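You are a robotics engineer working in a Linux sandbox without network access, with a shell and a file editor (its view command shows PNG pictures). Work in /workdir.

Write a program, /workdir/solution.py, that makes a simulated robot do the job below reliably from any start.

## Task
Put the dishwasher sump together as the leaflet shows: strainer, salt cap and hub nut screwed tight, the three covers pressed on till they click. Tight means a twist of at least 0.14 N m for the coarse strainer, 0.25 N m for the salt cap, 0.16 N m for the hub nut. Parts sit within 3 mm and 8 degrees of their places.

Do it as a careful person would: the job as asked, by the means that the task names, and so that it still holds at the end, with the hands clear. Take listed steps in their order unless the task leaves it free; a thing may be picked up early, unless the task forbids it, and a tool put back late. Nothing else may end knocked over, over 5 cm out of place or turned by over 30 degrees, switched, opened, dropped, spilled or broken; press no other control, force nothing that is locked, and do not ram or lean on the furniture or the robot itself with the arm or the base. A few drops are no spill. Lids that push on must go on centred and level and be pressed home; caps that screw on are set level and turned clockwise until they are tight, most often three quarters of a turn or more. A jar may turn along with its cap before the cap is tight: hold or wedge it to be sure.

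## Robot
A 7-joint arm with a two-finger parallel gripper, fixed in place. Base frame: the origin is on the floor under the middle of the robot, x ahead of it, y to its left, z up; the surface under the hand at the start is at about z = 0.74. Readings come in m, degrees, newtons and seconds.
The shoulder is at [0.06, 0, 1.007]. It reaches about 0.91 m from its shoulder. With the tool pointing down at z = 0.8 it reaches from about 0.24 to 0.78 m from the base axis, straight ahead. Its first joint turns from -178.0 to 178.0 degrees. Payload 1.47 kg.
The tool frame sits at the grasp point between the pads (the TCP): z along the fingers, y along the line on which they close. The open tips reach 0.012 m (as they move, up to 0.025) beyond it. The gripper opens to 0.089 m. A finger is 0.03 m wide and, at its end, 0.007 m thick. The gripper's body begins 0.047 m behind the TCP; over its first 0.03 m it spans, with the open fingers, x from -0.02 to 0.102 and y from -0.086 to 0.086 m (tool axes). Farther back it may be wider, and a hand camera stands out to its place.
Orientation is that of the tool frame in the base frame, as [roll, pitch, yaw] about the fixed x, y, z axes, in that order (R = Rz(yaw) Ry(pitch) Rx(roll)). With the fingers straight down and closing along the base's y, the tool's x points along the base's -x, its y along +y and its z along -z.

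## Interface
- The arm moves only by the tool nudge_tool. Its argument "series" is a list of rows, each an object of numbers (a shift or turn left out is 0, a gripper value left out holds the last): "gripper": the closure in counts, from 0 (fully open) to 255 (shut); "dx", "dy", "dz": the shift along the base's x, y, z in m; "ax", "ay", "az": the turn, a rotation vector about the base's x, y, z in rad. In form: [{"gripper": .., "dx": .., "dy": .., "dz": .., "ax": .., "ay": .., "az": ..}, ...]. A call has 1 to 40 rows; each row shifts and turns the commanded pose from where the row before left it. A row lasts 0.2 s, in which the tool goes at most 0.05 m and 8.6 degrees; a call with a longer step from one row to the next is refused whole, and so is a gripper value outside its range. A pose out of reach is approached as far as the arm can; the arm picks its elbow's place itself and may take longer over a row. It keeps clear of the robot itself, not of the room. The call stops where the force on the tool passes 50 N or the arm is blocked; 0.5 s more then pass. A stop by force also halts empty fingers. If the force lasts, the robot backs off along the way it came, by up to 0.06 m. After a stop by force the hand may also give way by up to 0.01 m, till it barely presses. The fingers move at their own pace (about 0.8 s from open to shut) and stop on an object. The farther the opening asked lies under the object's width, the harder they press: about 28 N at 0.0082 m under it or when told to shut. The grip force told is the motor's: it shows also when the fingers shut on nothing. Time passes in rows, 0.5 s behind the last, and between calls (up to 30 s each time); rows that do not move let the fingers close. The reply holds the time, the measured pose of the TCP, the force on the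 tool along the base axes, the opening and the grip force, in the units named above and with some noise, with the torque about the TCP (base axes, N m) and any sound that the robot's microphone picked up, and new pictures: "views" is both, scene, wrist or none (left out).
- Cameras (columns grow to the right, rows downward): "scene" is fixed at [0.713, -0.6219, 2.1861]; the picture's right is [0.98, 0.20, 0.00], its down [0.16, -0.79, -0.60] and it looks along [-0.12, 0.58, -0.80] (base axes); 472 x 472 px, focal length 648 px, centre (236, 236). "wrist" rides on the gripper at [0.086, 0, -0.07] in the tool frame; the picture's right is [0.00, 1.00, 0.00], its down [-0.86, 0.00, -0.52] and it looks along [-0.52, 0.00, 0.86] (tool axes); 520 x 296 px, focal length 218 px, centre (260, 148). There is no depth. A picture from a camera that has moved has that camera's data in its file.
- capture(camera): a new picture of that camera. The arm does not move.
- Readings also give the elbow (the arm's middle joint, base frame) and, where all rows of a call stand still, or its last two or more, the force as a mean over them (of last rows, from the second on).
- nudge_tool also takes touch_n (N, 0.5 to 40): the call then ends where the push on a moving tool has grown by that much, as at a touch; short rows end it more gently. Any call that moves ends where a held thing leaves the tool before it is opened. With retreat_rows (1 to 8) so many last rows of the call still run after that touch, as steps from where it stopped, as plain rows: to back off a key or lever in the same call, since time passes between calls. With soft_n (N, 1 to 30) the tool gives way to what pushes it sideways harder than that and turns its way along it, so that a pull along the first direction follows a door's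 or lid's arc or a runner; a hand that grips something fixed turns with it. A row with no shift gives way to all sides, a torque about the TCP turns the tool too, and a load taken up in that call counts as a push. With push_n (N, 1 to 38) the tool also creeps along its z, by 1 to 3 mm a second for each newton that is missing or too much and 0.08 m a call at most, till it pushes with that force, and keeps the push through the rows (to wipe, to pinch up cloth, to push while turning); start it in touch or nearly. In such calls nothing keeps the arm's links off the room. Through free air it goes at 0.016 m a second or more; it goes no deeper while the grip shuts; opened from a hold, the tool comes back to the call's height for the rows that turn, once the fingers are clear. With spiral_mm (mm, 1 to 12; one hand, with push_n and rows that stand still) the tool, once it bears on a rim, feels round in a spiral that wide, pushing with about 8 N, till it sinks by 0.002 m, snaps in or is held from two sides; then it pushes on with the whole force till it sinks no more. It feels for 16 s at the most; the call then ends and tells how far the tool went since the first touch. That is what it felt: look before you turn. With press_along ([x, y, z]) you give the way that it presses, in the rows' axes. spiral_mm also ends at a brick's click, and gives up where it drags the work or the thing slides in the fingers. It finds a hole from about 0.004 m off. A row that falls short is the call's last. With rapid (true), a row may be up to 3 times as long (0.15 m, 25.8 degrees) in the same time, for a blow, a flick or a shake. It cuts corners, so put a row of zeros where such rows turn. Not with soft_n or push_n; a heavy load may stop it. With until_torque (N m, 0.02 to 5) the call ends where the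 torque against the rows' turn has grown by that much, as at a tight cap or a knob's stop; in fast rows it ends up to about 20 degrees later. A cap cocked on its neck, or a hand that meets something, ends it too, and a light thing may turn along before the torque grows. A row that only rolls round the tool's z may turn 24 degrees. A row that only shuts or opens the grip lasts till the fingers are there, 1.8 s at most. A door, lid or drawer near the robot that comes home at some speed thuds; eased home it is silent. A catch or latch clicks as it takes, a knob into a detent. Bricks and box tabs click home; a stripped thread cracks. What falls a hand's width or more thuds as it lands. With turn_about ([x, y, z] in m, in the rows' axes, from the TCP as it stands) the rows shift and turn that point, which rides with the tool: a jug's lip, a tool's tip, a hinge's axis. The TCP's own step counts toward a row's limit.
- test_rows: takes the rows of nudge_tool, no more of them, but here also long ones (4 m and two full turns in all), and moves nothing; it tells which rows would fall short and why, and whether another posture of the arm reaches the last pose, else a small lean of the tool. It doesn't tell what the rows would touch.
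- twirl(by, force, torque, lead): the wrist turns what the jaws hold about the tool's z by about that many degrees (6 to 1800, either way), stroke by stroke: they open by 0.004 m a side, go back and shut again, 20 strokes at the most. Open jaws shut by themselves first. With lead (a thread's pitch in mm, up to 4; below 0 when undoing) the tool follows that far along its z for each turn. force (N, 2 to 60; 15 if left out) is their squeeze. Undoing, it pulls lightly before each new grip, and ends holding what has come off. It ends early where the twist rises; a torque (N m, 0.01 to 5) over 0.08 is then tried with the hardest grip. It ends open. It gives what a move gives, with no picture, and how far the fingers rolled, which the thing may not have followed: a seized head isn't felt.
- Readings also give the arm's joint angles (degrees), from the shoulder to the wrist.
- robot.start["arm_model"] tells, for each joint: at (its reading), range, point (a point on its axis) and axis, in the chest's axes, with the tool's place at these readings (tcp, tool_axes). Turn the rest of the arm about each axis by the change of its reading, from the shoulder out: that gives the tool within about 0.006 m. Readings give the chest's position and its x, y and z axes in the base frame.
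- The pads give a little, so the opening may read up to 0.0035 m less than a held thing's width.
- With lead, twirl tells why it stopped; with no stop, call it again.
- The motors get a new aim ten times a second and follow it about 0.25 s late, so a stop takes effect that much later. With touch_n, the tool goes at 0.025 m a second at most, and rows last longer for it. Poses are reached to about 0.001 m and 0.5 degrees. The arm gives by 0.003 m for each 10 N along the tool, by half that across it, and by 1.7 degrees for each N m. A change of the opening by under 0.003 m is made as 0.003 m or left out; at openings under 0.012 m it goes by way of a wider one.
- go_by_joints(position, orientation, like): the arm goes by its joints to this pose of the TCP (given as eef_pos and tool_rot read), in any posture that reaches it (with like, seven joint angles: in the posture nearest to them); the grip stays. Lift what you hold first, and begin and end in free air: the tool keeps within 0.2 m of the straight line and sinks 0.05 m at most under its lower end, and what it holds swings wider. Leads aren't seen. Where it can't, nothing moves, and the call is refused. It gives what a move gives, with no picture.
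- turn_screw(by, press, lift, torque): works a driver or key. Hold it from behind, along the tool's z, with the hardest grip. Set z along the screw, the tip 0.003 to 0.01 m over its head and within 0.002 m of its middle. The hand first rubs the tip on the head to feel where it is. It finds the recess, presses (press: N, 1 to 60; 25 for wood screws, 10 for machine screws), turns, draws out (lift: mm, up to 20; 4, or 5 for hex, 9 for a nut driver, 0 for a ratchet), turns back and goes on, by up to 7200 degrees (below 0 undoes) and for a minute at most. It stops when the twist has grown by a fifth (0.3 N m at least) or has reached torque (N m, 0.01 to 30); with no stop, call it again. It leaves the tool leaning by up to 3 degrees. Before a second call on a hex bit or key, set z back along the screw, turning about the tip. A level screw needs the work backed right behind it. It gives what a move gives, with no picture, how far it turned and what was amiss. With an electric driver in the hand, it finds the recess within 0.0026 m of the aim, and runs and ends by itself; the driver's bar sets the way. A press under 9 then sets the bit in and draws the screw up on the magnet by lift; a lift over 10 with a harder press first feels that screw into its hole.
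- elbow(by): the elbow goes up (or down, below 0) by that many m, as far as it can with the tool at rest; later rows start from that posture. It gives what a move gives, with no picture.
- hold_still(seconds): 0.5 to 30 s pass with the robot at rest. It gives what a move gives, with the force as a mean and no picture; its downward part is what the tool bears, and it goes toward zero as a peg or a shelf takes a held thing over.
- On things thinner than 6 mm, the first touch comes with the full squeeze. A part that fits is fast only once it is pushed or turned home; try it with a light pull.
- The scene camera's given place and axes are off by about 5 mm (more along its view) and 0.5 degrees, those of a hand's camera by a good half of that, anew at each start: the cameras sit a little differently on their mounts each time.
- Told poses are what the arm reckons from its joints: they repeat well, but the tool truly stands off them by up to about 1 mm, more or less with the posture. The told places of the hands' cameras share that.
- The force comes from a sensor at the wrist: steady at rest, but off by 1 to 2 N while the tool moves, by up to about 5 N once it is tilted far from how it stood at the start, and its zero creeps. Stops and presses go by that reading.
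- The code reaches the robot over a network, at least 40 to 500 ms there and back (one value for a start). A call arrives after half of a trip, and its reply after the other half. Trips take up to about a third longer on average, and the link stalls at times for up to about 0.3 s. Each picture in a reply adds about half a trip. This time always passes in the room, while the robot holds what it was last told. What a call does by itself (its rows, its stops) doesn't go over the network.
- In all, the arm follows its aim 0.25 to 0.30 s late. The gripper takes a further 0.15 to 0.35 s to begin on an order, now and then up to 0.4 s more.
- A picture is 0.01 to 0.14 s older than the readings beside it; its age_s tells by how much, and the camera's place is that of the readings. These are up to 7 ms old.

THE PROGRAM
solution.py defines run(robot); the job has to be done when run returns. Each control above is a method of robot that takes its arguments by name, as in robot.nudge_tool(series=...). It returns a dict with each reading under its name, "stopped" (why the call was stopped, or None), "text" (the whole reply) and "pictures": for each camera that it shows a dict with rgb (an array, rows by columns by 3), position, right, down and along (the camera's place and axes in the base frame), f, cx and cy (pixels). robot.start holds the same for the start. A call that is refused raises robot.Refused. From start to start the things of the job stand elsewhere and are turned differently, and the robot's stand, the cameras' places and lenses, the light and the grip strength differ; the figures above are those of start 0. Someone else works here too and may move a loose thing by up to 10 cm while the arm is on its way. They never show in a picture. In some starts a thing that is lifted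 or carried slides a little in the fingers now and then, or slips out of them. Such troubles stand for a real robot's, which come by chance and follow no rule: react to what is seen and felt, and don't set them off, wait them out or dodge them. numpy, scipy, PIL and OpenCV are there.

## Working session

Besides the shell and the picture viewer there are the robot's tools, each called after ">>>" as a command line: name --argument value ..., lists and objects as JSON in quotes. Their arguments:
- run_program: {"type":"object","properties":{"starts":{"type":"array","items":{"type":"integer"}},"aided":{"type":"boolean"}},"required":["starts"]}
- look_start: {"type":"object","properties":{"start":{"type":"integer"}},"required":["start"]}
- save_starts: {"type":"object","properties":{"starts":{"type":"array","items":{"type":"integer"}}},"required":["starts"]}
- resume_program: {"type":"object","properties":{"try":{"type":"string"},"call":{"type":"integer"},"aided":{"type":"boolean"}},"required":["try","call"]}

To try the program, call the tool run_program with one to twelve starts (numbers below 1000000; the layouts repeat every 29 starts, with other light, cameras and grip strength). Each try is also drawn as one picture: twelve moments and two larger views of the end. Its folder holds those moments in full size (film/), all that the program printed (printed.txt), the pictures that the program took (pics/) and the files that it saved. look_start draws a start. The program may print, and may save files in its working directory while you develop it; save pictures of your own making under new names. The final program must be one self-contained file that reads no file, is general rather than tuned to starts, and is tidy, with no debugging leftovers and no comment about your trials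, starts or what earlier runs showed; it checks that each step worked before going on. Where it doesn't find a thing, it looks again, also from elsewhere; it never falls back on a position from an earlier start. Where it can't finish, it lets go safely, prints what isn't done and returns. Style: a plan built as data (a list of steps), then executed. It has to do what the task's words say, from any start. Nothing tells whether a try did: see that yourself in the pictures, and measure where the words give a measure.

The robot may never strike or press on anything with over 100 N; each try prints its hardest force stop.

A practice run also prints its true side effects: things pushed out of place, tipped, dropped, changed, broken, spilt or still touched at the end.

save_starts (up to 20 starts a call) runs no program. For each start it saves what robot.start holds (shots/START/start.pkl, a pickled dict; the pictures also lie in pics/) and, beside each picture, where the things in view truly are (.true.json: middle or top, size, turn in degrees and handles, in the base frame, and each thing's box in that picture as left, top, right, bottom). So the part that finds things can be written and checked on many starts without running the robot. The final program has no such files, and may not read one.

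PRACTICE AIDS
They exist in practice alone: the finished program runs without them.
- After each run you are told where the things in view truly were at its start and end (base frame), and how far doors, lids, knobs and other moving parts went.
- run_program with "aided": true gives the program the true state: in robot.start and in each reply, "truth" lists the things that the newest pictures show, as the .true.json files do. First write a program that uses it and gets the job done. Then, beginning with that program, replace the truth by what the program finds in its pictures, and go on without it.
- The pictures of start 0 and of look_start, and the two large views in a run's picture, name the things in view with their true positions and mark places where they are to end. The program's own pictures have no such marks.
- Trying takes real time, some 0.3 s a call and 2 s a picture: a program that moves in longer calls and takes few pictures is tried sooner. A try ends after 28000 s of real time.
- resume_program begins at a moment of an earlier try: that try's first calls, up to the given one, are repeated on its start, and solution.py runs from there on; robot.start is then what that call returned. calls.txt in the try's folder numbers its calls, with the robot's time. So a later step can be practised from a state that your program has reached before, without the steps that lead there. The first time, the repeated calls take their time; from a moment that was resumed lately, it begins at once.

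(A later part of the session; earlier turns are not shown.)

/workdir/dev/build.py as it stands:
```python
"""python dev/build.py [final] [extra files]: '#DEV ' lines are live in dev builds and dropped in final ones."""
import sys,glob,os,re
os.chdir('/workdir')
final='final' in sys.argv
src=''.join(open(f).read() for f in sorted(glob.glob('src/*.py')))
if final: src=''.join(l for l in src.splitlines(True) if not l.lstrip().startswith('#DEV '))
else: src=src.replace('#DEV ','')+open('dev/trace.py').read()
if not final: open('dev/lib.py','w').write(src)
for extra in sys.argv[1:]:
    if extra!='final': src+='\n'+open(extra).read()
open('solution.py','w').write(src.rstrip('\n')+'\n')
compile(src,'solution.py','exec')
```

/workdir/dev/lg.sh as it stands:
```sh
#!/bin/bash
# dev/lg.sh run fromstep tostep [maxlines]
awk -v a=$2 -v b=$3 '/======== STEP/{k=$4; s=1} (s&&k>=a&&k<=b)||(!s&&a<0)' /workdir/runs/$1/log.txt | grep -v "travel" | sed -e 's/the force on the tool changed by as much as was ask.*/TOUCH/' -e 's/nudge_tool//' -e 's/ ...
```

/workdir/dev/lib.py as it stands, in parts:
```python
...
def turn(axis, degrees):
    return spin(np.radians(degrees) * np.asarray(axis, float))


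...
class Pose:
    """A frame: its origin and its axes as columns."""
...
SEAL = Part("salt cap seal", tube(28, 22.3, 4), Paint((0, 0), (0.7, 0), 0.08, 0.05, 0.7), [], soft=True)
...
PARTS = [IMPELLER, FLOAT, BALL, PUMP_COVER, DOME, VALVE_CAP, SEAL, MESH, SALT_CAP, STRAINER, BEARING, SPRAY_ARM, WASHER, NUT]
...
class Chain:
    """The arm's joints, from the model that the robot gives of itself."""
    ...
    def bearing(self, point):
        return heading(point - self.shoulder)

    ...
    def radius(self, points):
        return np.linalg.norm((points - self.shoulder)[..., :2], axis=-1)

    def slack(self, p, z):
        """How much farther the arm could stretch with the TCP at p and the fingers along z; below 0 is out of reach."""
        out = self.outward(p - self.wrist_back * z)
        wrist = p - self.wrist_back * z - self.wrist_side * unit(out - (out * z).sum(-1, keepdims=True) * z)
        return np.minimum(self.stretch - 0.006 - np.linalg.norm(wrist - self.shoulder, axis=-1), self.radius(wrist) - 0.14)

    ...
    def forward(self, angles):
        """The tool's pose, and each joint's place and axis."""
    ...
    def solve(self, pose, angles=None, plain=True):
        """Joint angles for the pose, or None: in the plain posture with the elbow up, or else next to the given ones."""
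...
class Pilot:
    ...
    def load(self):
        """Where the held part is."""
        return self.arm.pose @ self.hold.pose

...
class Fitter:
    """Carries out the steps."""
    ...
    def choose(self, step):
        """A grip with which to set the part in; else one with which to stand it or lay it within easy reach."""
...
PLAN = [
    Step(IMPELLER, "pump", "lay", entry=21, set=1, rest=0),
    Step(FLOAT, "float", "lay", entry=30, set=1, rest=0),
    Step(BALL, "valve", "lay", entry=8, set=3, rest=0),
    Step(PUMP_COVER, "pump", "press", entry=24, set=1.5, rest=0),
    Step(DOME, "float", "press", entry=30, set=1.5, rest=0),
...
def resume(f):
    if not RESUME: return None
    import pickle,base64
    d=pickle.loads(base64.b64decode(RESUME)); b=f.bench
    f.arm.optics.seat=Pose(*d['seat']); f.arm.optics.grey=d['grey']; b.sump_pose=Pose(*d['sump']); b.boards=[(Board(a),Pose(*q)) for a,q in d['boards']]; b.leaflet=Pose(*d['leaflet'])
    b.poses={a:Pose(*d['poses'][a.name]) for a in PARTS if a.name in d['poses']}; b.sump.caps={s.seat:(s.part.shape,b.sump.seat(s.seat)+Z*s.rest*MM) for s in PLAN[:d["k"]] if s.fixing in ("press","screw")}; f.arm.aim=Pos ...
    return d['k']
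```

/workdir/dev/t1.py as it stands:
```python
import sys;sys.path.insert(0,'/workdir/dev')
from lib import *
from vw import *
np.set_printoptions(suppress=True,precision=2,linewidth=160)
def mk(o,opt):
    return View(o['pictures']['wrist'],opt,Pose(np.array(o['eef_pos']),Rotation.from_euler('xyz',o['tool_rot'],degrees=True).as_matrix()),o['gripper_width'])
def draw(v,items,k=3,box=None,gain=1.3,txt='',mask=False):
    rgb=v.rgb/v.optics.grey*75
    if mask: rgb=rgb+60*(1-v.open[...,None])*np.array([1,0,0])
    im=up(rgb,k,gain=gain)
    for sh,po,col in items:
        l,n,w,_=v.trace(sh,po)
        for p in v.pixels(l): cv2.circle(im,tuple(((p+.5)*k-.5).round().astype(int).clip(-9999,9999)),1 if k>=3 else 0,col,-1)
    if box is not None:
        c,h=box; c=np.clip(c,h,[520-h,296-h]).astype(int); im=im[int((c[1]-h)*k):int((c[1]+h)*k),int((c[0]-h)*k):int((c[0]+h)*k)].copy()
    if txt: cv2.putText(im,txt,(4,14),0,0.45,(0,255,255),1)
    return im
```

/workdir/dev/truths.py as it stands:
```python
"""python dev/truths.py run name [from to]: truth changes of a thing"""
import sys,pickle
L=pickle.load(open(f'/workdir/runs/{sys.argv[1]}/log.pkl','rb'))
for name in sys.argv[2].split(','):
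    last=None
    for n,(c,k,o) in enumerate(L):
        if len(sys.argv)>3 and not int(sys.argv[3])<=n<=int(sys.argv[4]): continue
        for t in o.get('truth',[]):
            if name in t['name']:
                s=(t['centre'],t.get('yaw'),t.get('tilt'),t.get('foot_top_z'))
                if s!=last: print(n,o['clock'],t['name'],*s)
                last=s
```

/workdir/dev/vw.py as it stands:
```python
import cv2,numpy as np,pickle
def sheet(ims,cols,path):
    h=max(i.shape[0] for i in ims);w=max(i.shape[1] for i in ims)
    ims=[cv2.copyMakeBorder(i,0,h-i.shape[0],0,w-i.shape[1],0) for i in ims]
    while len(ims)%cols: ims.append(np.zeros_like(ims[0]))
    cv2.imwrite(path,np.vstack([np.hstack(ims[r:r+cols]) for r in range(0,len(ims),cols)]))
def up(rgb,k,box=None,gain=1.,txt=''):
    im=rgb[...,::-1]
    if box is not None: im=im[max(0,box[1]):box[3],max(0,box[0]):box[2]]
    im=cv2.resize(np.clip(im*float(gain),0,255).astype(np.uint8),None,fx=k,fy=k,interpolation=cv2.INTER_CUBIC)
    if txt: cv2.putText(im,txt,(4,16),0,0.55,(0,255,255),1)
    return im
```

```bash
cd /workdir && cat dev/rec.py; cat dev/held.py; cat dev/pics.py
```

```text
import pickle as _pk, time as _tm, traceback as _tb
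class _Rec:
    def __init__(s,r): s._r=r; s.start=r.start; s.Refused=r.Refused; s.log=[('start',{},r.start)]; s.tag=''; s.kept=[]; _REC[0]=s
    def __getattr__(s,n):
        f=getattr(s._r,n)
        def g(**k):
            try: o=f(**k)
            except s.Refused as e:
                trace('   REFUSED',n,e); raise
            o['tag']=s.tag; s.log.append((n,k,o))
            known=('clock','eef_pos','tool_rot','contact_force','ft_torque','gripper_width','grasp_force','joint','elbow','chest','mean force','stopped in row','stops so far')
            extra=[l for l in o['text'].splitlines() if not l.startswith(known) and 'picture' not in l]
            opts={a:b for a,b in k.items() if a not in('series','position','orientation','like','views','press_along')}
            if 'eef_pos' in o and (extra or o['stopped'] or 'push_n' in opts):
                trace('   ',n,opts,'->',np.array(o['eef_pos'])*1000,'F',o.get('mean force',o['contact_force']),'Tz',o['ft_torque'][2],'w',o['gripper_width']*1000,o['grasp_force'],extra,(o['stopped'] or '')[:70].replace('stopped in ','').replace('the force on the tool changed by as much as was asked','TOUCH'))
            return o
        return g
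_run=run
def run(robot):
    robot=_Rec(robot); t0=_tm.time(); c0=_tm.process_time()
    try: _run(robot)
    except Exception: trace(_tb.format_exc()); raise
    finally:
        trace('wall',_tm.time()-t0,'cpu',_tm.process_time()-c0,'pics',sum('wrist' in o.get('pictures',{}) for _,_,o in robot.log))
        open('log.txt','w').write('\n'.join(_LINES)+'\n'); _pk.dump(robot.log,open('log.pkl','wb')); _pk.dump(robot.kept,open('kept.pkl','wb'))
"""python dev/held.py run n,n,.. : held part with its model at the expected pose"""
import sys;sys.path.insert(0,'/workdir/dev')
from t1 import *
def load(run):
    L=pickle.load(open(f'/workdir/runs/{run}/log.pkl','rb')); K=pickle.load(open(f'/workdir/runs/{run}/kept.pkl','rb'))
    st=[d for n,k,d in K if k=='state'][0]
    return L,K,Optics(Pose(*st['seat']),st['grey'])
BY={p.name:p for p in PARTS}
if __name__=='__main__':
    ims=[]
    for run,ns in zip(sys.argv[1::2],sys.argv[2::2]):
        L,K,opt=load(run)
        for n in map(int,ns.split(',')):
            d=[d for m,k,d in K if m==n and k=='gauge'][0]; v=mk(L[n][2],opt); part=BY[d['name']]; pose=Pose(*d['before'])
            ims.append(draw(v,[(part.shape,pose,(0,255,255))],2.5,(v.project(pose.out(part.shape.middle)),75),gain=1.6,txt=f'{n}'))
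    sheet(ims,4,'/workdir/v/a.png')
"""python dev/pics.py run n1,n2,.. [k] [cols] [crop]: sheet of wrist pictures at these calls -> v/a.png"""
import sys;sys.path.insert(0,'/workdir/dev')
from vw import *
ims=[]
k=float(sys.argv[3]) if len(sys.argv)>3 else 1; cols=int(sys.argv[4]) if len(sys.argv)>4 else 3
box=tuple(map(int,sys.argv[5].split(','))) if len(sys.argv)>5 else None
L=pickle.load(open(f'/workdir/runs/{sys.argv[1]}/log.pkl','rb'))
for a in sys.argv[2].split(','):
    lo,hi=(map(int,a.split('-')) if '-' in a else (int(a),int(a)))
    for n in range(lo,min(hi+1,len(L))):
        if 'wrist' in L[n][2].get('pictures',{}): ims.append(up(L[n][2]['pictures']['wrist']['rgb'],k,box,gain=1.4,txt=str(n)))
sheet(ims,cols,'/workdir/v/a.png'); print(len(ims))
```

```bash
cd /workdir && python dev/pics.py 027_start51 296-300 2 2 130,20,390,240 && python dev/truths.py 027_start51 "coarse strainer" 290 300; dev/lg.sh 027_start36 9 9 30 | cut -c1-170
```

```text
3
290 758.0 coarse strainer [0.415, 0.463, 0.849] -134.0 0 [0.821, 0.877]
291 763.1 coarse strainer [0.414, 0.463, 0.811] -134.0 0 [0.783, 0.839]
[265] ======== STEP 9 coarse strainer clock 643.50
[265] plan coarse strainer pitch 90.00 [15. 0. 21.3] 4.61 0.30 55.00
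[268] close look coarse strainer 0.67 [0.6 -0. -0.7] 123.59 121.53
[271] gripped [-0.9 0.2 -0.] 40.80 41.00 27.20 [-0.5 -0.4 -0.3]
[271] gauge coarse strainer 0.45 [-0.8 1.2 0.7] [0. -1.4 2.2] 
[272] lifted True [0. -0.2 -0.6]
[276] {'touch_n': 4} -> [218.7 474.7 794.2] F [-0.2, 0.0, 0.4] Tz -0.01 w 40.40 27.50 [] row 17: TOUCH
[284] seen coarse strainer 0.56 [226.5 484.3 770.7] 82.40
[284] plan coarse strainer pitch 22.50 [22.8 0. 67.2] 1.75 1.19 47.40
[286] close look coarse strainer 0.65 [-0.5 1.6 0.3] 82.55 82.40
[289] gripped [-0.4 -0.3 0.1] 31.20 33.40 28.00 [-0.3 0.1 0.]
[289] gauge coarse strainer 0.61 [-0. 0.4 0.3] [0. -0.3 -1.5] 
[290] lifted True [-0.3 0. -0.4]
[291] REFUSED go_by_joints it found no way there; nothing moved
[291] SETBACK coarse strainer the arm stopped on its way (None)
[294] gauge coarse strainer 0.66 [-0.4 -0.2 -1.7] [0. 0.5 -0.5] 0.76 [-1.5 -0.2 -0.4] [0. 0.3 -0.8] 
[294] sump now 0.81 [-0.1 -0. -0.] 0.24
[296] {'touch_n': 4} -> [373.4 360.4 853.2] F [0.8, 0.3, -0.1] Tz -0.04 w 31.20 28.40 [] row 20: TOUCH
[296] down coarse strainer 5.59 [0.5 0.3] [0.8 0.3 -0.1]
[299] plan coarse strainer pitch 0.00 [0. 0. 69.5] 0.53 0.00 47.40
[301] close look coarse strainer 0.47 [-0.3 -0.5 -5.9] 0.00 0.13
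[305] seen coarse strainer 0.40 [354.5 372.7 822.3] 117.81
[325] seen coarse strainer 0.39 [371.3 355.1 778.3] 0.00
[325] SETBACK coarse strainer it is not to be seen
[348] seen coarse strainer 0.37 [372.2 355.1 778.2] 0.00
[348] SETBACK coarse strainer it is not to be seen
[371] seen coarse strainer 0.38 [371.5 355.2 778.3] 0.00
[371] SETBACK coarse strainer it is not to be seen
[394] seen coarse strainer 0.36 [370.8 355. 778.3] 0.00
[394] SETBACK coarse strainer it is not to be seen
```

View /workdir/v/a.png

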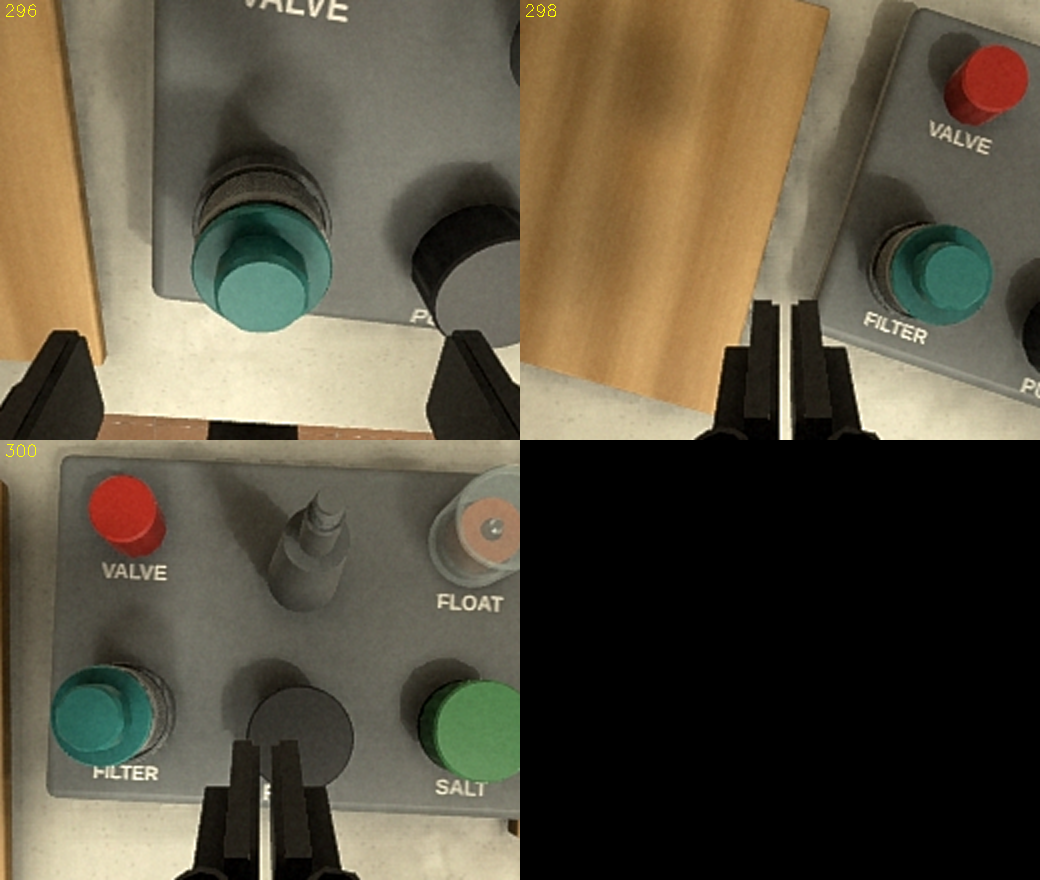

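```bash
cd /workdir && for r in 41 63 62; do echo == $r; grep -n -B4 -m1 "out of reach" runs/027_start$r/log.txt | cut -c1-170 | sed 's/  */ /g'; done; grep -h -B3 "REFUSED" runs/027_*/log.txt | cut -c1-170| sed 's/  */ /g'; cat dev/resume.py | head -40; cat dev/t1.py | head -40
```

```text
== 41
259-[313] close look coarse strainer 0.72 [-1.2 2.8 2.2] 123.05 120.90
260-[316] gripped [-1. 0.8 -0.8] 40.00 41.00 27.70 [ 0.2 -0.1 0.8]
261-[316] gauge coarse strainer 0.46 [-1. -0.8 -0.1] [ 0. -0.1 1.6] 
262-[317] lifted True [ 0.2 -0. -0.7]
263:[317] SETBACK coarse strainer that is out of reach
== 63
86-[91] sump now 0.78 [ 0.3 -0. -0. ] -0.09
87-[91] ON SEAT pump cover 0.76 0.76 [-0.1 0.4 0.6] 0.72
88-[91] ======== STEP 4 float dome clock 233.20
89-[91] plan float dome pitch 0.00 [ 0. 0. 40.1] 0.00 0.00 67.00
90:[91] SETBACK float dome that is out of reach
== 62
201-[258] travel [545.7 114.2 934.3] at 0.85
202-[260] travel [557.8 -34.1 934.3] at 0.85
203-[262] seen salt cap seal 0.82 [603.6 43.7 758.5] 13.26
204-[262] plan salt cap seal pitch 45.00 [ 0. -11. 45.8] 0.00 2.13 17.00
205:[262] SETBACK salt cap seal that is out of reach
[289] gauge coarse strainer 0.61 [-0. 0.4 0.3] [ 0. -0.3 -1.5] 
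[290] lifted True [-0.3 0. -0.4]
[290] travel [372.8 360.3 903.4] at 0.97
[291] REFUSED go_by_joints it found no way there; nothing moved
--
[275] gauge coarse strainer 0.82 [-0.2 -1.5 -0. ] [-0. -0.2 -3.3] 
[276] lifted True [ 0.1 0.5 -0. ]
[276] travel [210.4 514.9 809.8] at 0.97
[277] REFUSED go_by_joints it found no way there; nothing moved
"""python dev/resume.py run step [stop]: builds solution.py to resume that run at that step; prints the call number"""
import sys,pickle,base64,os
run,k=sys.argv[1],int(sys.argv[2])
n,_,d=[x for x in pickle.load(open(f'/workdir/runs/{run}/kept.pkl','rb')) if x[1]=='state' and x[2]['k']==k][0]
st=d.pop('start'); st={a:st[a] for a in ('arm_model','chest position','chest axes','eef_pos','tool_rot')}
open('/tmp/res.py','w').write(f"RESUME={base64.b64encode(pickle.dumps(d))!r}\nSTOP_AT={sys.argv[3] if len(sys.argv)>3 else 99}\n_C=Chain\nChain=lambda start:_C({st!r})\n")
os.system('python /workdir/dev/build.py /tmp/res.py dev/rec.py'); print('call',n)
import sys;sys.path.insert(0,'/workdir/dev')
from lib import *
from vw import *
np.set_printoptions(suppress=True,precision=2,linewidth=160)
def mk(o,opt):
    return View(o['pictures']['wrist'],opt,Pose(np.array(o['eef_pos']),Rotation.from_euler('xyz',o['tool_rot'],degrees=True).as_matrix()),o['gripper_width'])
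def draw(v,items,k=3,box=None,gain=1.3,txt='',mask=False):
    rgb=v.rgb/v.optics.grey*75
    if mask: rgb=rgb+60*(1-v.open[...,None])*np.array([1,0,0])
    im=up(rgb,k,gain=gain)
    for sh,po,col in items:
        l,n,w,_=v.trace(sh,po)
        for p in v.pixels(l): cv2.circle(im,tuple(((p+.5)*k-.5).round().astype(int).clip(-9999,9999)),1 if k>=3 else 0,col,-1)
    if box is not None:
        c,h=box; c=np.clip(c,h,[520-h,296-h]).astype(int); im=im[int((c[1]-h)*k):int((c[1]+h)*k),int((c[0]-h)*k):int((c[0]+h)*k)].copy()
    if txt: cv2.putText(im,txt,(4,14),0,0.45,(0,255,255),1)
    return im
```

```bash
cd /workdir && cat dev/build.py; cat > dev/off.py <<'EOF'
"""offline fitter at a checkpoint: f=at(run,step)"""
import sys;sys.path.insert(0,'/workdir/dev')
from t1 import *
import lib,base64
def at(run,k):
    L=pickle.load(open(f'/workdir/runs/{run}/log.pkl','rb')); K=pickle.load(open(f'/workdir/runs/{run}/kept.pkl','rb'))
    n,_,d=[x for x in K if x[1]=='state' and x[2]['k']==k][0]
    class R: start=d['start']
    f=Fitter(R); d=dict(d); d.pop('start'); lib.RESUME=base64.b64encode(pickle.dumps(d)); lib.resume(f); lib.RESUME=None
    f.L,f.K,f.n=L,K,n
    return f
BY={p.name:p for p in PARTS}
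EOF
```

```text
"""python dev/build.py [final] [extra files]: '#DEV ' lines are live in dev builds and dropped in final ones."""
import sys,glob,os,re
os.chdir('/workdir')
final='final' in sys.argv
src=''.join(open(f).read() for f in sorted(glob.glob('src/*.py')))
if final: src=''.join(l for l in src.splitlines(True) if not l.lstrip().startswith('#DEV '))
else: src=src.replace('#DEV ','')+open('dev/trace.py').read()
if not final: open('dev/lib.py','w').write(src)
for extra in sys.argv[1:]:
    if extra!='final': src+='\n'+open(extra).read()
open('solution.py','w').write(src.rstrip('\n')+'\n')
compile(src,'solution.py','exec')
```

```bash
cd /workdir && cat dev/trace.py
```

```text
_LINES=[]; _REC=[None]
def trace(*a):
    with np.printoptions(suppress=True,precision=1,linewidth=200):
        n=len(_REC[0].log)-1 if _REC[0] else 0
        _LINES.append(f'[{n}] '+' '.join(f'{x:.2f}' if isinstance(x,(float,np.floating)) else str(x) for x in a))
def keep(kind,**k):
    if _REC[0]: _REC[0].kept.append((len(_REC[0].log)-1,kind,{a:((b.p,b.R) if isinstance(b,Pose) else b) for a,b in k.items()}))
EXPERIMENT=None; RESUME=None; STOP_AT=99
def _p(q): return (q.p,q.R)
def checkpoint(f,k):
    trace('======== STEP',k,PLAN[k].part.name,'clock',f.arm.reply['clock'])
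    b=f.bench
    if _REC[0]: _REC[0].kept.append((len(_REC[0].log)-1,'state',dict(k=k,seat=_p(f.arm.optics.seat),grey=f.arm.optics.grey,sump=_p(b.sump_pose),boards=[(a.knobs/MM,_p(q)) for a,q in b.boards],leaflet=_p(b.leaflet),poses={a.name:_p(q) for a,q in b.poses.items()},aim=_p(f.arm.aim),start={a:c for a,c in _REC[0].start.items() if a!='pictures'})))
    if k>=STOP_AT: raise SystemExit
def resume(f):
    if not RESUME: return None
    import pickle,base64
    d=pickle.loads(base64.b64decode(RESUME)); b=f.bench
    f.arm.optics.seat=Pose(*d['seat']); f.arm.optics.grey=d['grey']; b.sump_pose=Pose(*d['sump']); b.boards=[(Board(a),Pose(*q)) for a,q in d['boards']]; b.leaflet=Pose(*d['leaflet'])
    b.poses={a:Pose(*d['poses'][a.name]) for a in PARTS if a.name in d['poses']}; b.sump.caps={s.seat:(s.part.shape,b.sump.seat(s.seat)+Z*s.rest*MM) for s in PLAN[:d["k"]] if s.fixing in ("press","screw")}; f.arm.aim=Pose(*d['aim']); f.scout.sights={a:[] for a in PARTS}
    return d['k']
```

```bash
cd /workdir && python dev/build.py dev/rec.py && cat > /tmp/a.py <<'EOF'
import sys;sys.path.insert(0,'/workdir/dev')
from off import *
f=at('027_start63',4); ch=f.arm.chain
hold,reach=f.choose(PLAN[4]); print(reach.tool.p,reach.tool.axis,ch.radius(reach.tool.p),ch.solve(reach.tool), ch.slack(reach.tool.p,reach.tool.axis))
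for b in (0.02,0.04,0.06,0.08):
    t=reach.tool@Pose(-b*Z); print(b,ch.slack(t.p,t.axis),ch.solve(t))
print(ch.limits)
f=at('027_start62',6); ch=f.arm.chain
f.bench.poses[SEAL]=Pose(np.array([.6036,.0437,.7585]),turn(X,13))
print(ch.radius(f.bench.poses[SEAL].p))
EOF
python /tmp/a.py; dev/lg.sh 027_start41 9 9 40 | cut -c1-150; grep "travel" runs/027_start41/log.txt | awk -F'[][]' '$2>270 && $2<318' | head -20
```

```text
[0.17 0.28 0.79] [ 0.21  0.22 -0.95] 0.3028871250372605 [ 48.68 -13.63  14.56 173.75 -38.76   2.8   26.82] 0.02055025523091142
0.02 0.015086356504439069 None
0.04 0.009659717416631103 None
0.06 0.0042731053972206445 None
0.08 -0.0010704521894850105 None
[[-170. -111. -150.    2. -150.  -87. -150.]
 [ 170.  113.  150.  176.  150.  170.  150.]]
0.545545048552363
[269] ======== STEP 9 coarse strainer clock 659.30
[269] plan coarse strainer pitch 127.50 [11.1 0. 4.2] 5.13 0.63 55.00
[272] close look coarse strainer 0.84 [0.6 1. -0.5] 179.75 179.10
[275] gripped [0.9 0.3 0.3] 40.30 41.00 27.90 [-0.7 0.7 1.3]
[275] gauge coarse strainer 0.82 [-0.2 -1.5 -0.] [-0. -0.2 -3.3] 
[276] lifted True [0.1 0.5 -0.]
[277] REFUSED go_by_joints it found no way there; nothing moved
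[277] SETBACK coarse strainer the arm stopped on its way (None)
[281] {'touch_n': 4} -> [210.6 515.2 782.8] F [0.3, 1.0, 0.7] Tz -0.07 w 40.00 27.90 [] row 17: TOUCH
[289] seen coarse strainer 0.52 [206.1 522.3 769.7] 80.29
[289] plan coarse strainer pitch 22.50 [22.8 0. 67.2] 1.75 1.26 47.40
[291] close look coarse strainer 0.65 [-2.2 1.9 1.] 82.47 80.29
[294] gripped [-0. 0. 0.2] 31.60 33.40 27.50 [0.4 -0.4 2.4]
[294] gauge coarse strainer 0.68 [1.2 0.7 0.2] [-0. -0.6 2.9] 
[295] lifted True [0.2 -0.2 -0.3]
[296] {} -> [232.8 459.6 925.4] F [0.3, -0.2, 1.0] Tz 0.03 w 18.00 1.30 [] row 4: the held thing left the tool; the commanded pose is 
[296] SETBACK coarse strainer the arm stopped on its way (stopped in row 4: the held thing left the tool; the commanded pose is now the measured one)
[299] gauge coarse strainer 0.12 [0.2 -0.3 -0.5] [0. 0.5 -2.1] 0.52 [19.8 0.9 0.7] [-0.5 32.9 2.2] SLID
[299] sump now 0.82 [-1.2 -0.2 -0.] 0.43
[311] seen coarse strainer 0.51 [220.2 472.8 792.9] 120.90
[311] plan coarse strainer pitch 67.50 [-13.6 0. 20.1] 4.13 2.83 55.00
[313] close look coarse strainer 0.72 [-1.2 2.8 2.2] 123.05 120.90
[316] gripped [-1. 0.8 -0.8] 40.00 41.00 27.70 [0.2 -0.1 0.8]
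[316] gauge coarse strainer 0.46 [-1. -0.8 -0.1] [0. -0.1 1.6] 
[317] lifted True [0.2 -0. -0.7]
[317] SETBACK coarse strainer that is out of reach
[318] SETBACK coarse strainer that is out of reach
[319] SETBACK coarse strainer that is out of reach
[320] SETBACK coarse strainer that is out of reach
[321] SETBACK coarse strainer that is out of reach
[322] SETBACK coarse strainer that is out of reach
[322] STUCK the coarse strainer could not be fitted
[323] {'touch_n': 4} -> [226. 450.4 793.8] F [0.6, -0.6, 1.1] Tz 0.04 w 40.00 27.60 [] row 31: TOUCH
[325] wall 851.28 cpu 119.18 pics 96
[276] travel [210.4 514.9 809.8] at 0.97
[278] travel [210.4 514.9 809.8] at 0.94
[284] travel [125.6 504.4 934.3] at 0.86
[287] travel [269.  463.7 934.3] at 0.85
[289] travel [245.7 435.8 802.7] at 0.91
[295] travel [423.4 394.5 903.9] at 0.93
[297] travel [423.4 394.5 903.9] at 0.93
[299] travel [292.  460.3 853. ] at 0.94
[306] travel [179.8 449.3 934.3] at 0.90
[309] travel [315.1 388.9 934.3] at 0.85
[311] travel [237.8 403.3 829.1] at 0.90
```

```bash
cd /workdir && ls shots | head -70 | tr '\n' ' '; cat > /tmp/a.py <<'EOF'
import sys;sys.path.insert(0,'/workdir/dev')
from off import *
import json,glob
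f=at('027_start63',4); ch=f.arm.chain
print('stretch',ch.stretch,'back',ch.wrist_back,'side',ch.wrist_side)
for j4 in (160,170,176):
    a=ch.rest.copy(); a[3]=j4; _,p,_=ch.forward(a); print(j4,np.linalg.norm(p[5]-ch.shoulder))
for s in range(29):
    d=pickle.load(open(f'shots/{s}/start.pkl','rb')); c=Chain(d)
    T=json.load(open(f'shots/{s}/pics/000_scene.true.json')); T=T if isinstance(T,list) else T['things']
    t=[x for x in T if 'spray' in x['name']]
    if s==0: print(t)
EOF
python /tmp/a.py
```

```text
0 1 10 11 12 13 14 15 16 17 18 19 2 20 21 22 23 24 25 26 27 28 29 3 30 31 32 33 34 35 36 37 38 39 4 5 6 7 8 9 stretch 0.6488341013622301 back 0.24659999999999993 side 0.07593187736385817
160 0.24248310921427346
170 0.1908044300825111
176 0.15966863261708128
[{'name': 'spray arm', 'centre': [0.815, 0.147, 0.761], 'size': [0.256, 0.044, 0.018], 'yaw': 31.0, 'tilt': 0, 'foot_top_z': [0.752, 0.77], 'box': [291, 334, 389, 374]}]
```

```bash
cd /workdir && cat > /tmp/a.py <<'EOF'
import sys;sys.path.insert(0,'/workdir/dev')
from off import *
import json,glob
rows=[]
for s in range(29):
    d=pickle.load(open(f'shots/{s}/start.pkl','rb')); c=Chain(d)
    T=json.load(open(f'shots/{s}/pics/000_scene.true.json')); T=T if isinstance(T,list) else T['things']
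    t=[x for x in T if 'spray' in x['name']]
    if not t: print(s,'none'); continue
    t=t[0]; p=np.array(t['centre']); rel=(t['yaw']-c.bearing(p)+90)%180-90
    rows.append((c.radius(p),s,rel,t['tilt'],p[2]))
for r in sorted(rows,reverse=True)[:14]: print('r %.3f layout %d wing-vs-radial %.0f tilt %s z %.3f'%r)
EOF
python /tmp/a.py; python dev/truths.py 027_start53 "spray arm" | head -4;  dev/lg.sh 027_start53 11 11 12 | cut -c1-150
```

```text
r 0.854 layout 17 wing-vs-radial -59 tilt 0 z 0.761
r 0.832 layout 24 wing-vs-radial 88 tilt 5 z 0.757
r 0.831 layout 22 wing-vs-radial 54 tilt 0 z 0.749
r 0.817 layout 8 wing-vs-radial 67 tilt 9 z 0.759
r 0.816 layout 12 wing-vs-radial 43 tilt 0 z 0.749
r 0.799 layout 15 wing-vs-radial 45 tilt 0 z 0.749
r 0.791 layout 28 wing-vs-radial 54 tilt 8 z 0.755
r 0.789 layout 1 wing-vs-radial 68 tilt 0 z 0.761
r 0.785 layout 4 wing-vs-radial -39 tilt 4 z 0.756
r 0.784 layout 21 wing-vs-radial -42 tilt 4 z 0.757
r 0.781 layout 20 wing-vs-radial 31 tilt 0 z 0.761
r 0.780 layout 14 wing-vs-radial 57 tilt 8 z 0.755
r 0.769 layout 0 wing-vs-radial 20 tilt 0 z 0.761
r 0.762 layout 19 wing-vs-radial 64 tilt 8 z 0.757
0 0.0 spray arm [0.892, -0.013, 0.757] 87.0 5 [0.738, 0.775]
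8 19.6 spray arm board [0.747, 0.068, 0.752] -47.0 0 [0.74, 0.764]
9 20.9 spray arm [0.892, -0.013, 0.757] 87.0 5 [0.738, 0.775]
9 20.9 spray arm board [0.747, 0.068, 0.752] -47.0 0 [0.74, 0.764]
[253] ======== STEP 11 spray arm clock 634.00
[257] seen spray arm 0.67 [892.4 -11.7 746.9] 9.16
[261] seen spray arm 0.65 [892.3 -13. 746.7] 6.19
[261] SETBACK spray arm there is no way to take it
[268] seen spray arm 0.67 [892.4 -12. 746.2] 8.84
[272] seen spray arm 0.64 [892.4 -12.8 746.9] 5.56
[272] SETBACK spray arm there is no way to take it
[279] seen spray arm 0.64 [892.3 -12.9 746.7] 5.88
[283] seen spray arm 0.63 [892.3 -12.4 747.] 6.54
[283] SETBACK spray arm there is no way to take it
[290] seen spray arm 0.65 [892.3 -12.8 746.9] 6.20
[294] seen spray arm 0.67 [892.2 -12.3 746.5] 6.07Traceback (most recent call last):
  File "/workdir/dev/truths.py", line 11, in <module>
    if s!=last: print(n,o['clock'],t['name'],*s)
                ~~~~~^^^^^^^^^^^^^^^^^^^^^^^^^^^
BrokenPipeError: [Errno 32] Broken pipe
```

```bash
cd /workdir && ls -t dev | tr '\n' ' '; grep -l "transfer" dev/*.py | grep -v lib
```

```text
lib.py off.py hooks.py sm.py sumpv.py rings.py held.py slides.py rec.py lg.sh trace.py ed.py data.py exp.py truths.py pics.py resume.py t_plan.py build.py t_loc.py col3.py furn.pkl t_furn.py t1.py col2.py col.py labels.pkl prep.py s3.py prof.py collect.py t_ik.py s2.py s1.py t_sump.py cal14.npy ba.py meas.py vw.py base0.py dev/t_plan.py
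```

```bash
cd /workdir && cat dev/t_plan.py; cat dev/data.py | head -50; cat dev/ed.py
```

```text
import sys;sys.path.insert(0,'/workdir/dev')
from data import *
import time
F=pickle.load(open('/workdir/dev/furn.pkl','rb'))
SEAT=dict(zip(PARTS,[('pump',0),('float',0),('valve',3),('pump',0),('float',0),('valve',0),('salt',3),('filter',0),('salt',4),('filter',0),('tower',63.5),('tower',68.5),('tower',89),('tower',92)]))
t0=time.time(); print([len(holds_of(p)) for p in PARTS],time.time()-t0)
for run,L,T,opt,V,p,P in labelled(sys.argv[1].split(',') if len(sys.argv)>1 else None):
    f=[Pose(*a) for a in F[run]]; b=Bench(Sump(),p,f[:2],f[2]); t0=time.time(); s=run[4:]
    b.poses={q:P[q.name] for q in PARTS}; pl=Planner(Chain(L[0]),b)
    for part in PARTS:
        home=b.seat(SEAT[part][0]).shifted(Z*SEAT[part][1]*MM)
        r=pl.transfer(part,b.poses[part],[(0,home@Pose(np.zeros(3),turn(Z,y))) for y in (span(180,7.5)[1:] if part is not SPRAY_ARM else (0,180))])
        s+=f" {part.name.split()[-1][:4]}:"+('NONE' if r is None else f"{angle_between(r[0].pose.axis,-Z):.0f}/{r[0].cost+r[1].cost:.1f}")
        b.poses[part]=home
    print(s,f'{time.time()-t0:.0f}s',flush=True)
import sys;sys.path.insert(0,'/workdir/dev')
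from t1 import *
def load(run):
    """views by tag, calibrated"""
    L=pickle.load(open(f'/workdir/runs/{run}/log.pkl','rb'))
    if isinstance(L[0],tuple): L=[o for _,_,o in L]
    T={}
    for a,b in zip(L,L[1:]):
        for k in ('eef_pos','tool_rot','gripper_width'): b.setdefault(k,a[k])
    for o in L: T.update({t['name']:t for t in o.get('truth',[])})
    opt=Optics(); V=[(o.get('tag',''),mk(o,opt)) for o in L if 'wrist' in o.get('pictures',{})]
    return L,T,opt,V
def calib(T,opt,views):
    S=T['dishwasher sump']; sump=Sump()
    p=Pose(np.array([*S['centre'][:2],TABLE]),turn(Z,S['yaw']))
    p=search(views[:1],sump,[p],flat_grid(.012,.002),.001)[0][1]
    for k in range(1,len(views)+1):
        p=fit(views[:k],sump,p,(10,10,.3,0,0,5),optics=opt,reaches=(6,5,4,3,3,2,2,1.5,1.5))
    return p
SHAPES={p.name:p.shape for p in PARTS}
def truth_pose(t,shape,views=None):
    """pose from truth; tilt direction searched in views"""
    c=np.array(t['centre'],float)
    if t['name']=='valve ball': return Pose(c-shape.middle)
    if t['tilt']==0:
        c[2]=t['foot_top_z'][0]; return Pose(c,turn(Z,t['yaw']))
    poses=[]
    for az in range(0,360,6):
        R=turn(turn(Z,az)@X,t['tilt']); R=turn(Z,wrap(t['yaw']-heading(R[:,0])))@R if t['name']=='spray arm' and 0 else R
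        if t['name']=='spray arm': R=R@turn(Z,t['yaw'])
        poses.append(Pose(c-R@shape.middle,R))
    return search(views,shape,poses,grid(span(.002,.001),span(.002,.001),[0.]),.0007)[0][1]
def near_views(V,c,dmax):
    return [v for t,v in V if v.shows(c) and 0.05<v.camera.into(c)[2] and np.linalg.norm(v.camera.p-c)<dmax]
_cache={}
def ready(run):
    L,T,opt,V=load(run)
    p=calib(T,opt,[v for t,v in V if t in('sump','find','cal')])
    return L,T,opt,V,p
def labelled(only=None):
    for run,d in pickle.load(open('/workdir/dev/labels.pkl','rb')).items():
        if only and run.split('start')[1] not in only: continue
        L,T,opt,V=load(run); opt.seat=Pose(*d['seat']); p=Pose(*d['sump'])
        v=[v for t,v in V if t][0]; pts=p.out(grid(span(.14,.01),span(.095,.01),[.038]))
        opt.grey=np.median(v.look_up(v.rgb,v.project(pts))[v.shows(pts)],0)
        yield run,L,T,opt,[mk(o,opt) for o in L if 'wrist' in o.get('pictures',{}) and o.get('tag')],p,{n:Pose(*q) for n,q in d['poses'].items()}
def from_run(run,state_run=None,k=0):
    """log, optics, state of a run made with rec.py"""
    L=[o for _,_,o in pickle.load(open(f'/workdir/runs/{run}/log.pkl','rb'))]
    K=pickle.load(open(f'/workdir/runs/{state_run or run}/kept.pkl','rb'))
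def sub(path,*pairs):
    path='/workdir/src/'+path+'.py'; s=open(path).read()
    for a,b in zip(pairs[::2],pairs[1::2]):
        assert s.count(a)==1,(path,a,s.count(a))
        s=s.replace(a,b)
    open(path,'w').write(s)
def between(path,a,b,new):
    path='/workdir/src/'+path+'.py'; s=open(path).read()
    assert s.count(a)==1,(path,a,s.count(a))
    i=s.index(a); j=s.index(b,i) if b else len(s)
    open(path,'w').write(s[:i]+new+s[j:])
```

```bash
cd /workdir && cat dev/hooks.py; python dev/hooks.py $(ls runs | grep 027_) 2>&1 | head -40
```

```text
import sys,pickle; sys.path.insert(0,'/workdir/dev')
from lib import *
np.set_printoptions(suppress=True,precision=1,linewidth=200)
for run in sys.argv[1:]:
    L=pickle.load(open(f'/workdir/runs/{run}/log.pkl','rb')); out=[]
    T=lambda n,name='salt cap seal':next((t for t in L[n][2].get('truth',[]) if t['name']==name),None)
    for n,(c,k,o) in enumerate(L):
        if k.get('touch_n')==12:
            t0,t1=T(n-1),T(n); tool=told_pose(L[n-1][2]); s=1 if tool.R[2,1]<0 else -1
            if not t0 or not t1: continue
            e=(tool@Pose(0.01*Z)).out([0,s*0.012,tip_reach(0.024)]); inward=unit(tool.axis*[1,1,0]); d=(np.array(t0['centre'])-e)*1000
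            mv=(np.array(t1['centre'])-t0['centre'])*1000
            out.append(f"{n}: az{wrap(heading(inward)-heading(tool.p-[.06,0,0])):.0f} r{d@inward:.1f} z{e[2]*1000:.1f} t{t0['tilt']}>{t1['tilt']} mv{mv@inward:.0f}{' STOP' if o['stopped'] else ''}")
    print(run,' | '.join(out[:6]))
027_start30 138: az78 r31.5 z759.2 t0>0 mv2 | 156: az-95 r29.7 z759.4 t0>0 mv3 | 174: az55 r32.6 z758.9 t0>0 mv2 | 192: az-42 r33.1 z759.8 t0>0 mv1 | 210: az31 r33.5 z759.4 t0>0 mv1 | 228: az-18 r33.8 z758.7 t0>0 mv0
027_start36 142: az71 r29.9 z759.6 t0>10 mv7 | 160: az-112 r32.4 z759.6 t10>7 mv1 | 178: az-35 r29.8 z759.3 t7>10 mv7 | 196: az86 r30.6 z759.7 t10>18 mv6
027_start37 175: az72 r37.5 z759.5 t0>0 mv1 | 193: az-41 r28.4 z758.8 t0>10 mv9 | 220: az115 r57.8 z761.5 t14>14 mv0
027_start41 141: az74 r30.5 z759.3 t0>9 mv7 | 159: az-40 r31.7 z758.7 t9>11 mv4 | 177: az31 r30.3 z760.1 t11>14 mv6 | 195: az117 r48.8 z761.9 t15>15 mv0
027_start46 157: az85 r31.2 z759.4 t0>8 mv7 | 175: az-104 r29.0 z759.0 t8>5 mv3 | 193: az108 r33.3 z759.1 t5>13 mv6 | 211: az57 r32.1 z764.3 t13>18 mv4 | 229: az89 r32.4 z766.3 t18>18 mv2 | 247: az-3 r29.1 z760.4 t18>18 mv5
027_start47 139: az70 r31.5 z759.5 t0>9 mv7 | 157: az-43 r28.9 z759.1 t9>18 mv7 | 175: az95 r31.0 z762.2 t18>18 mv2 | 193: az108 r30.3 z761.4 t18>17 mv3 | 211: az-46 r29.0 z761.8 t17>17 mv5 | 229: az110 r33.7 z761.2 t17>17 mv0
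027_start51 144: az75 r33.4 z759.1 t0>0 mv2 | 162: az-38 r28.3 z759.2 t0>9 mv8 | 182: az112 r58.4 z760.6 t18>18 mv0
027_start53 135: az74 r29.0 z759.6 t0>20 mv10
027_start62 134: az70 r31.0 z759.2 t0>9 mv6 | 152: az-45 r32.7 z759.5 t9>7 mv2 | 170: az-106 r30.4 z759.9 t7>0 mv6 | 188: az100 r29.9 z759.4 t0>13 mv8 | 206: az148 r30.1 z764.4 t13>18 mv6 | 224: az53 r31.6 z761.7 t18>17 mv4
027_start63 
```

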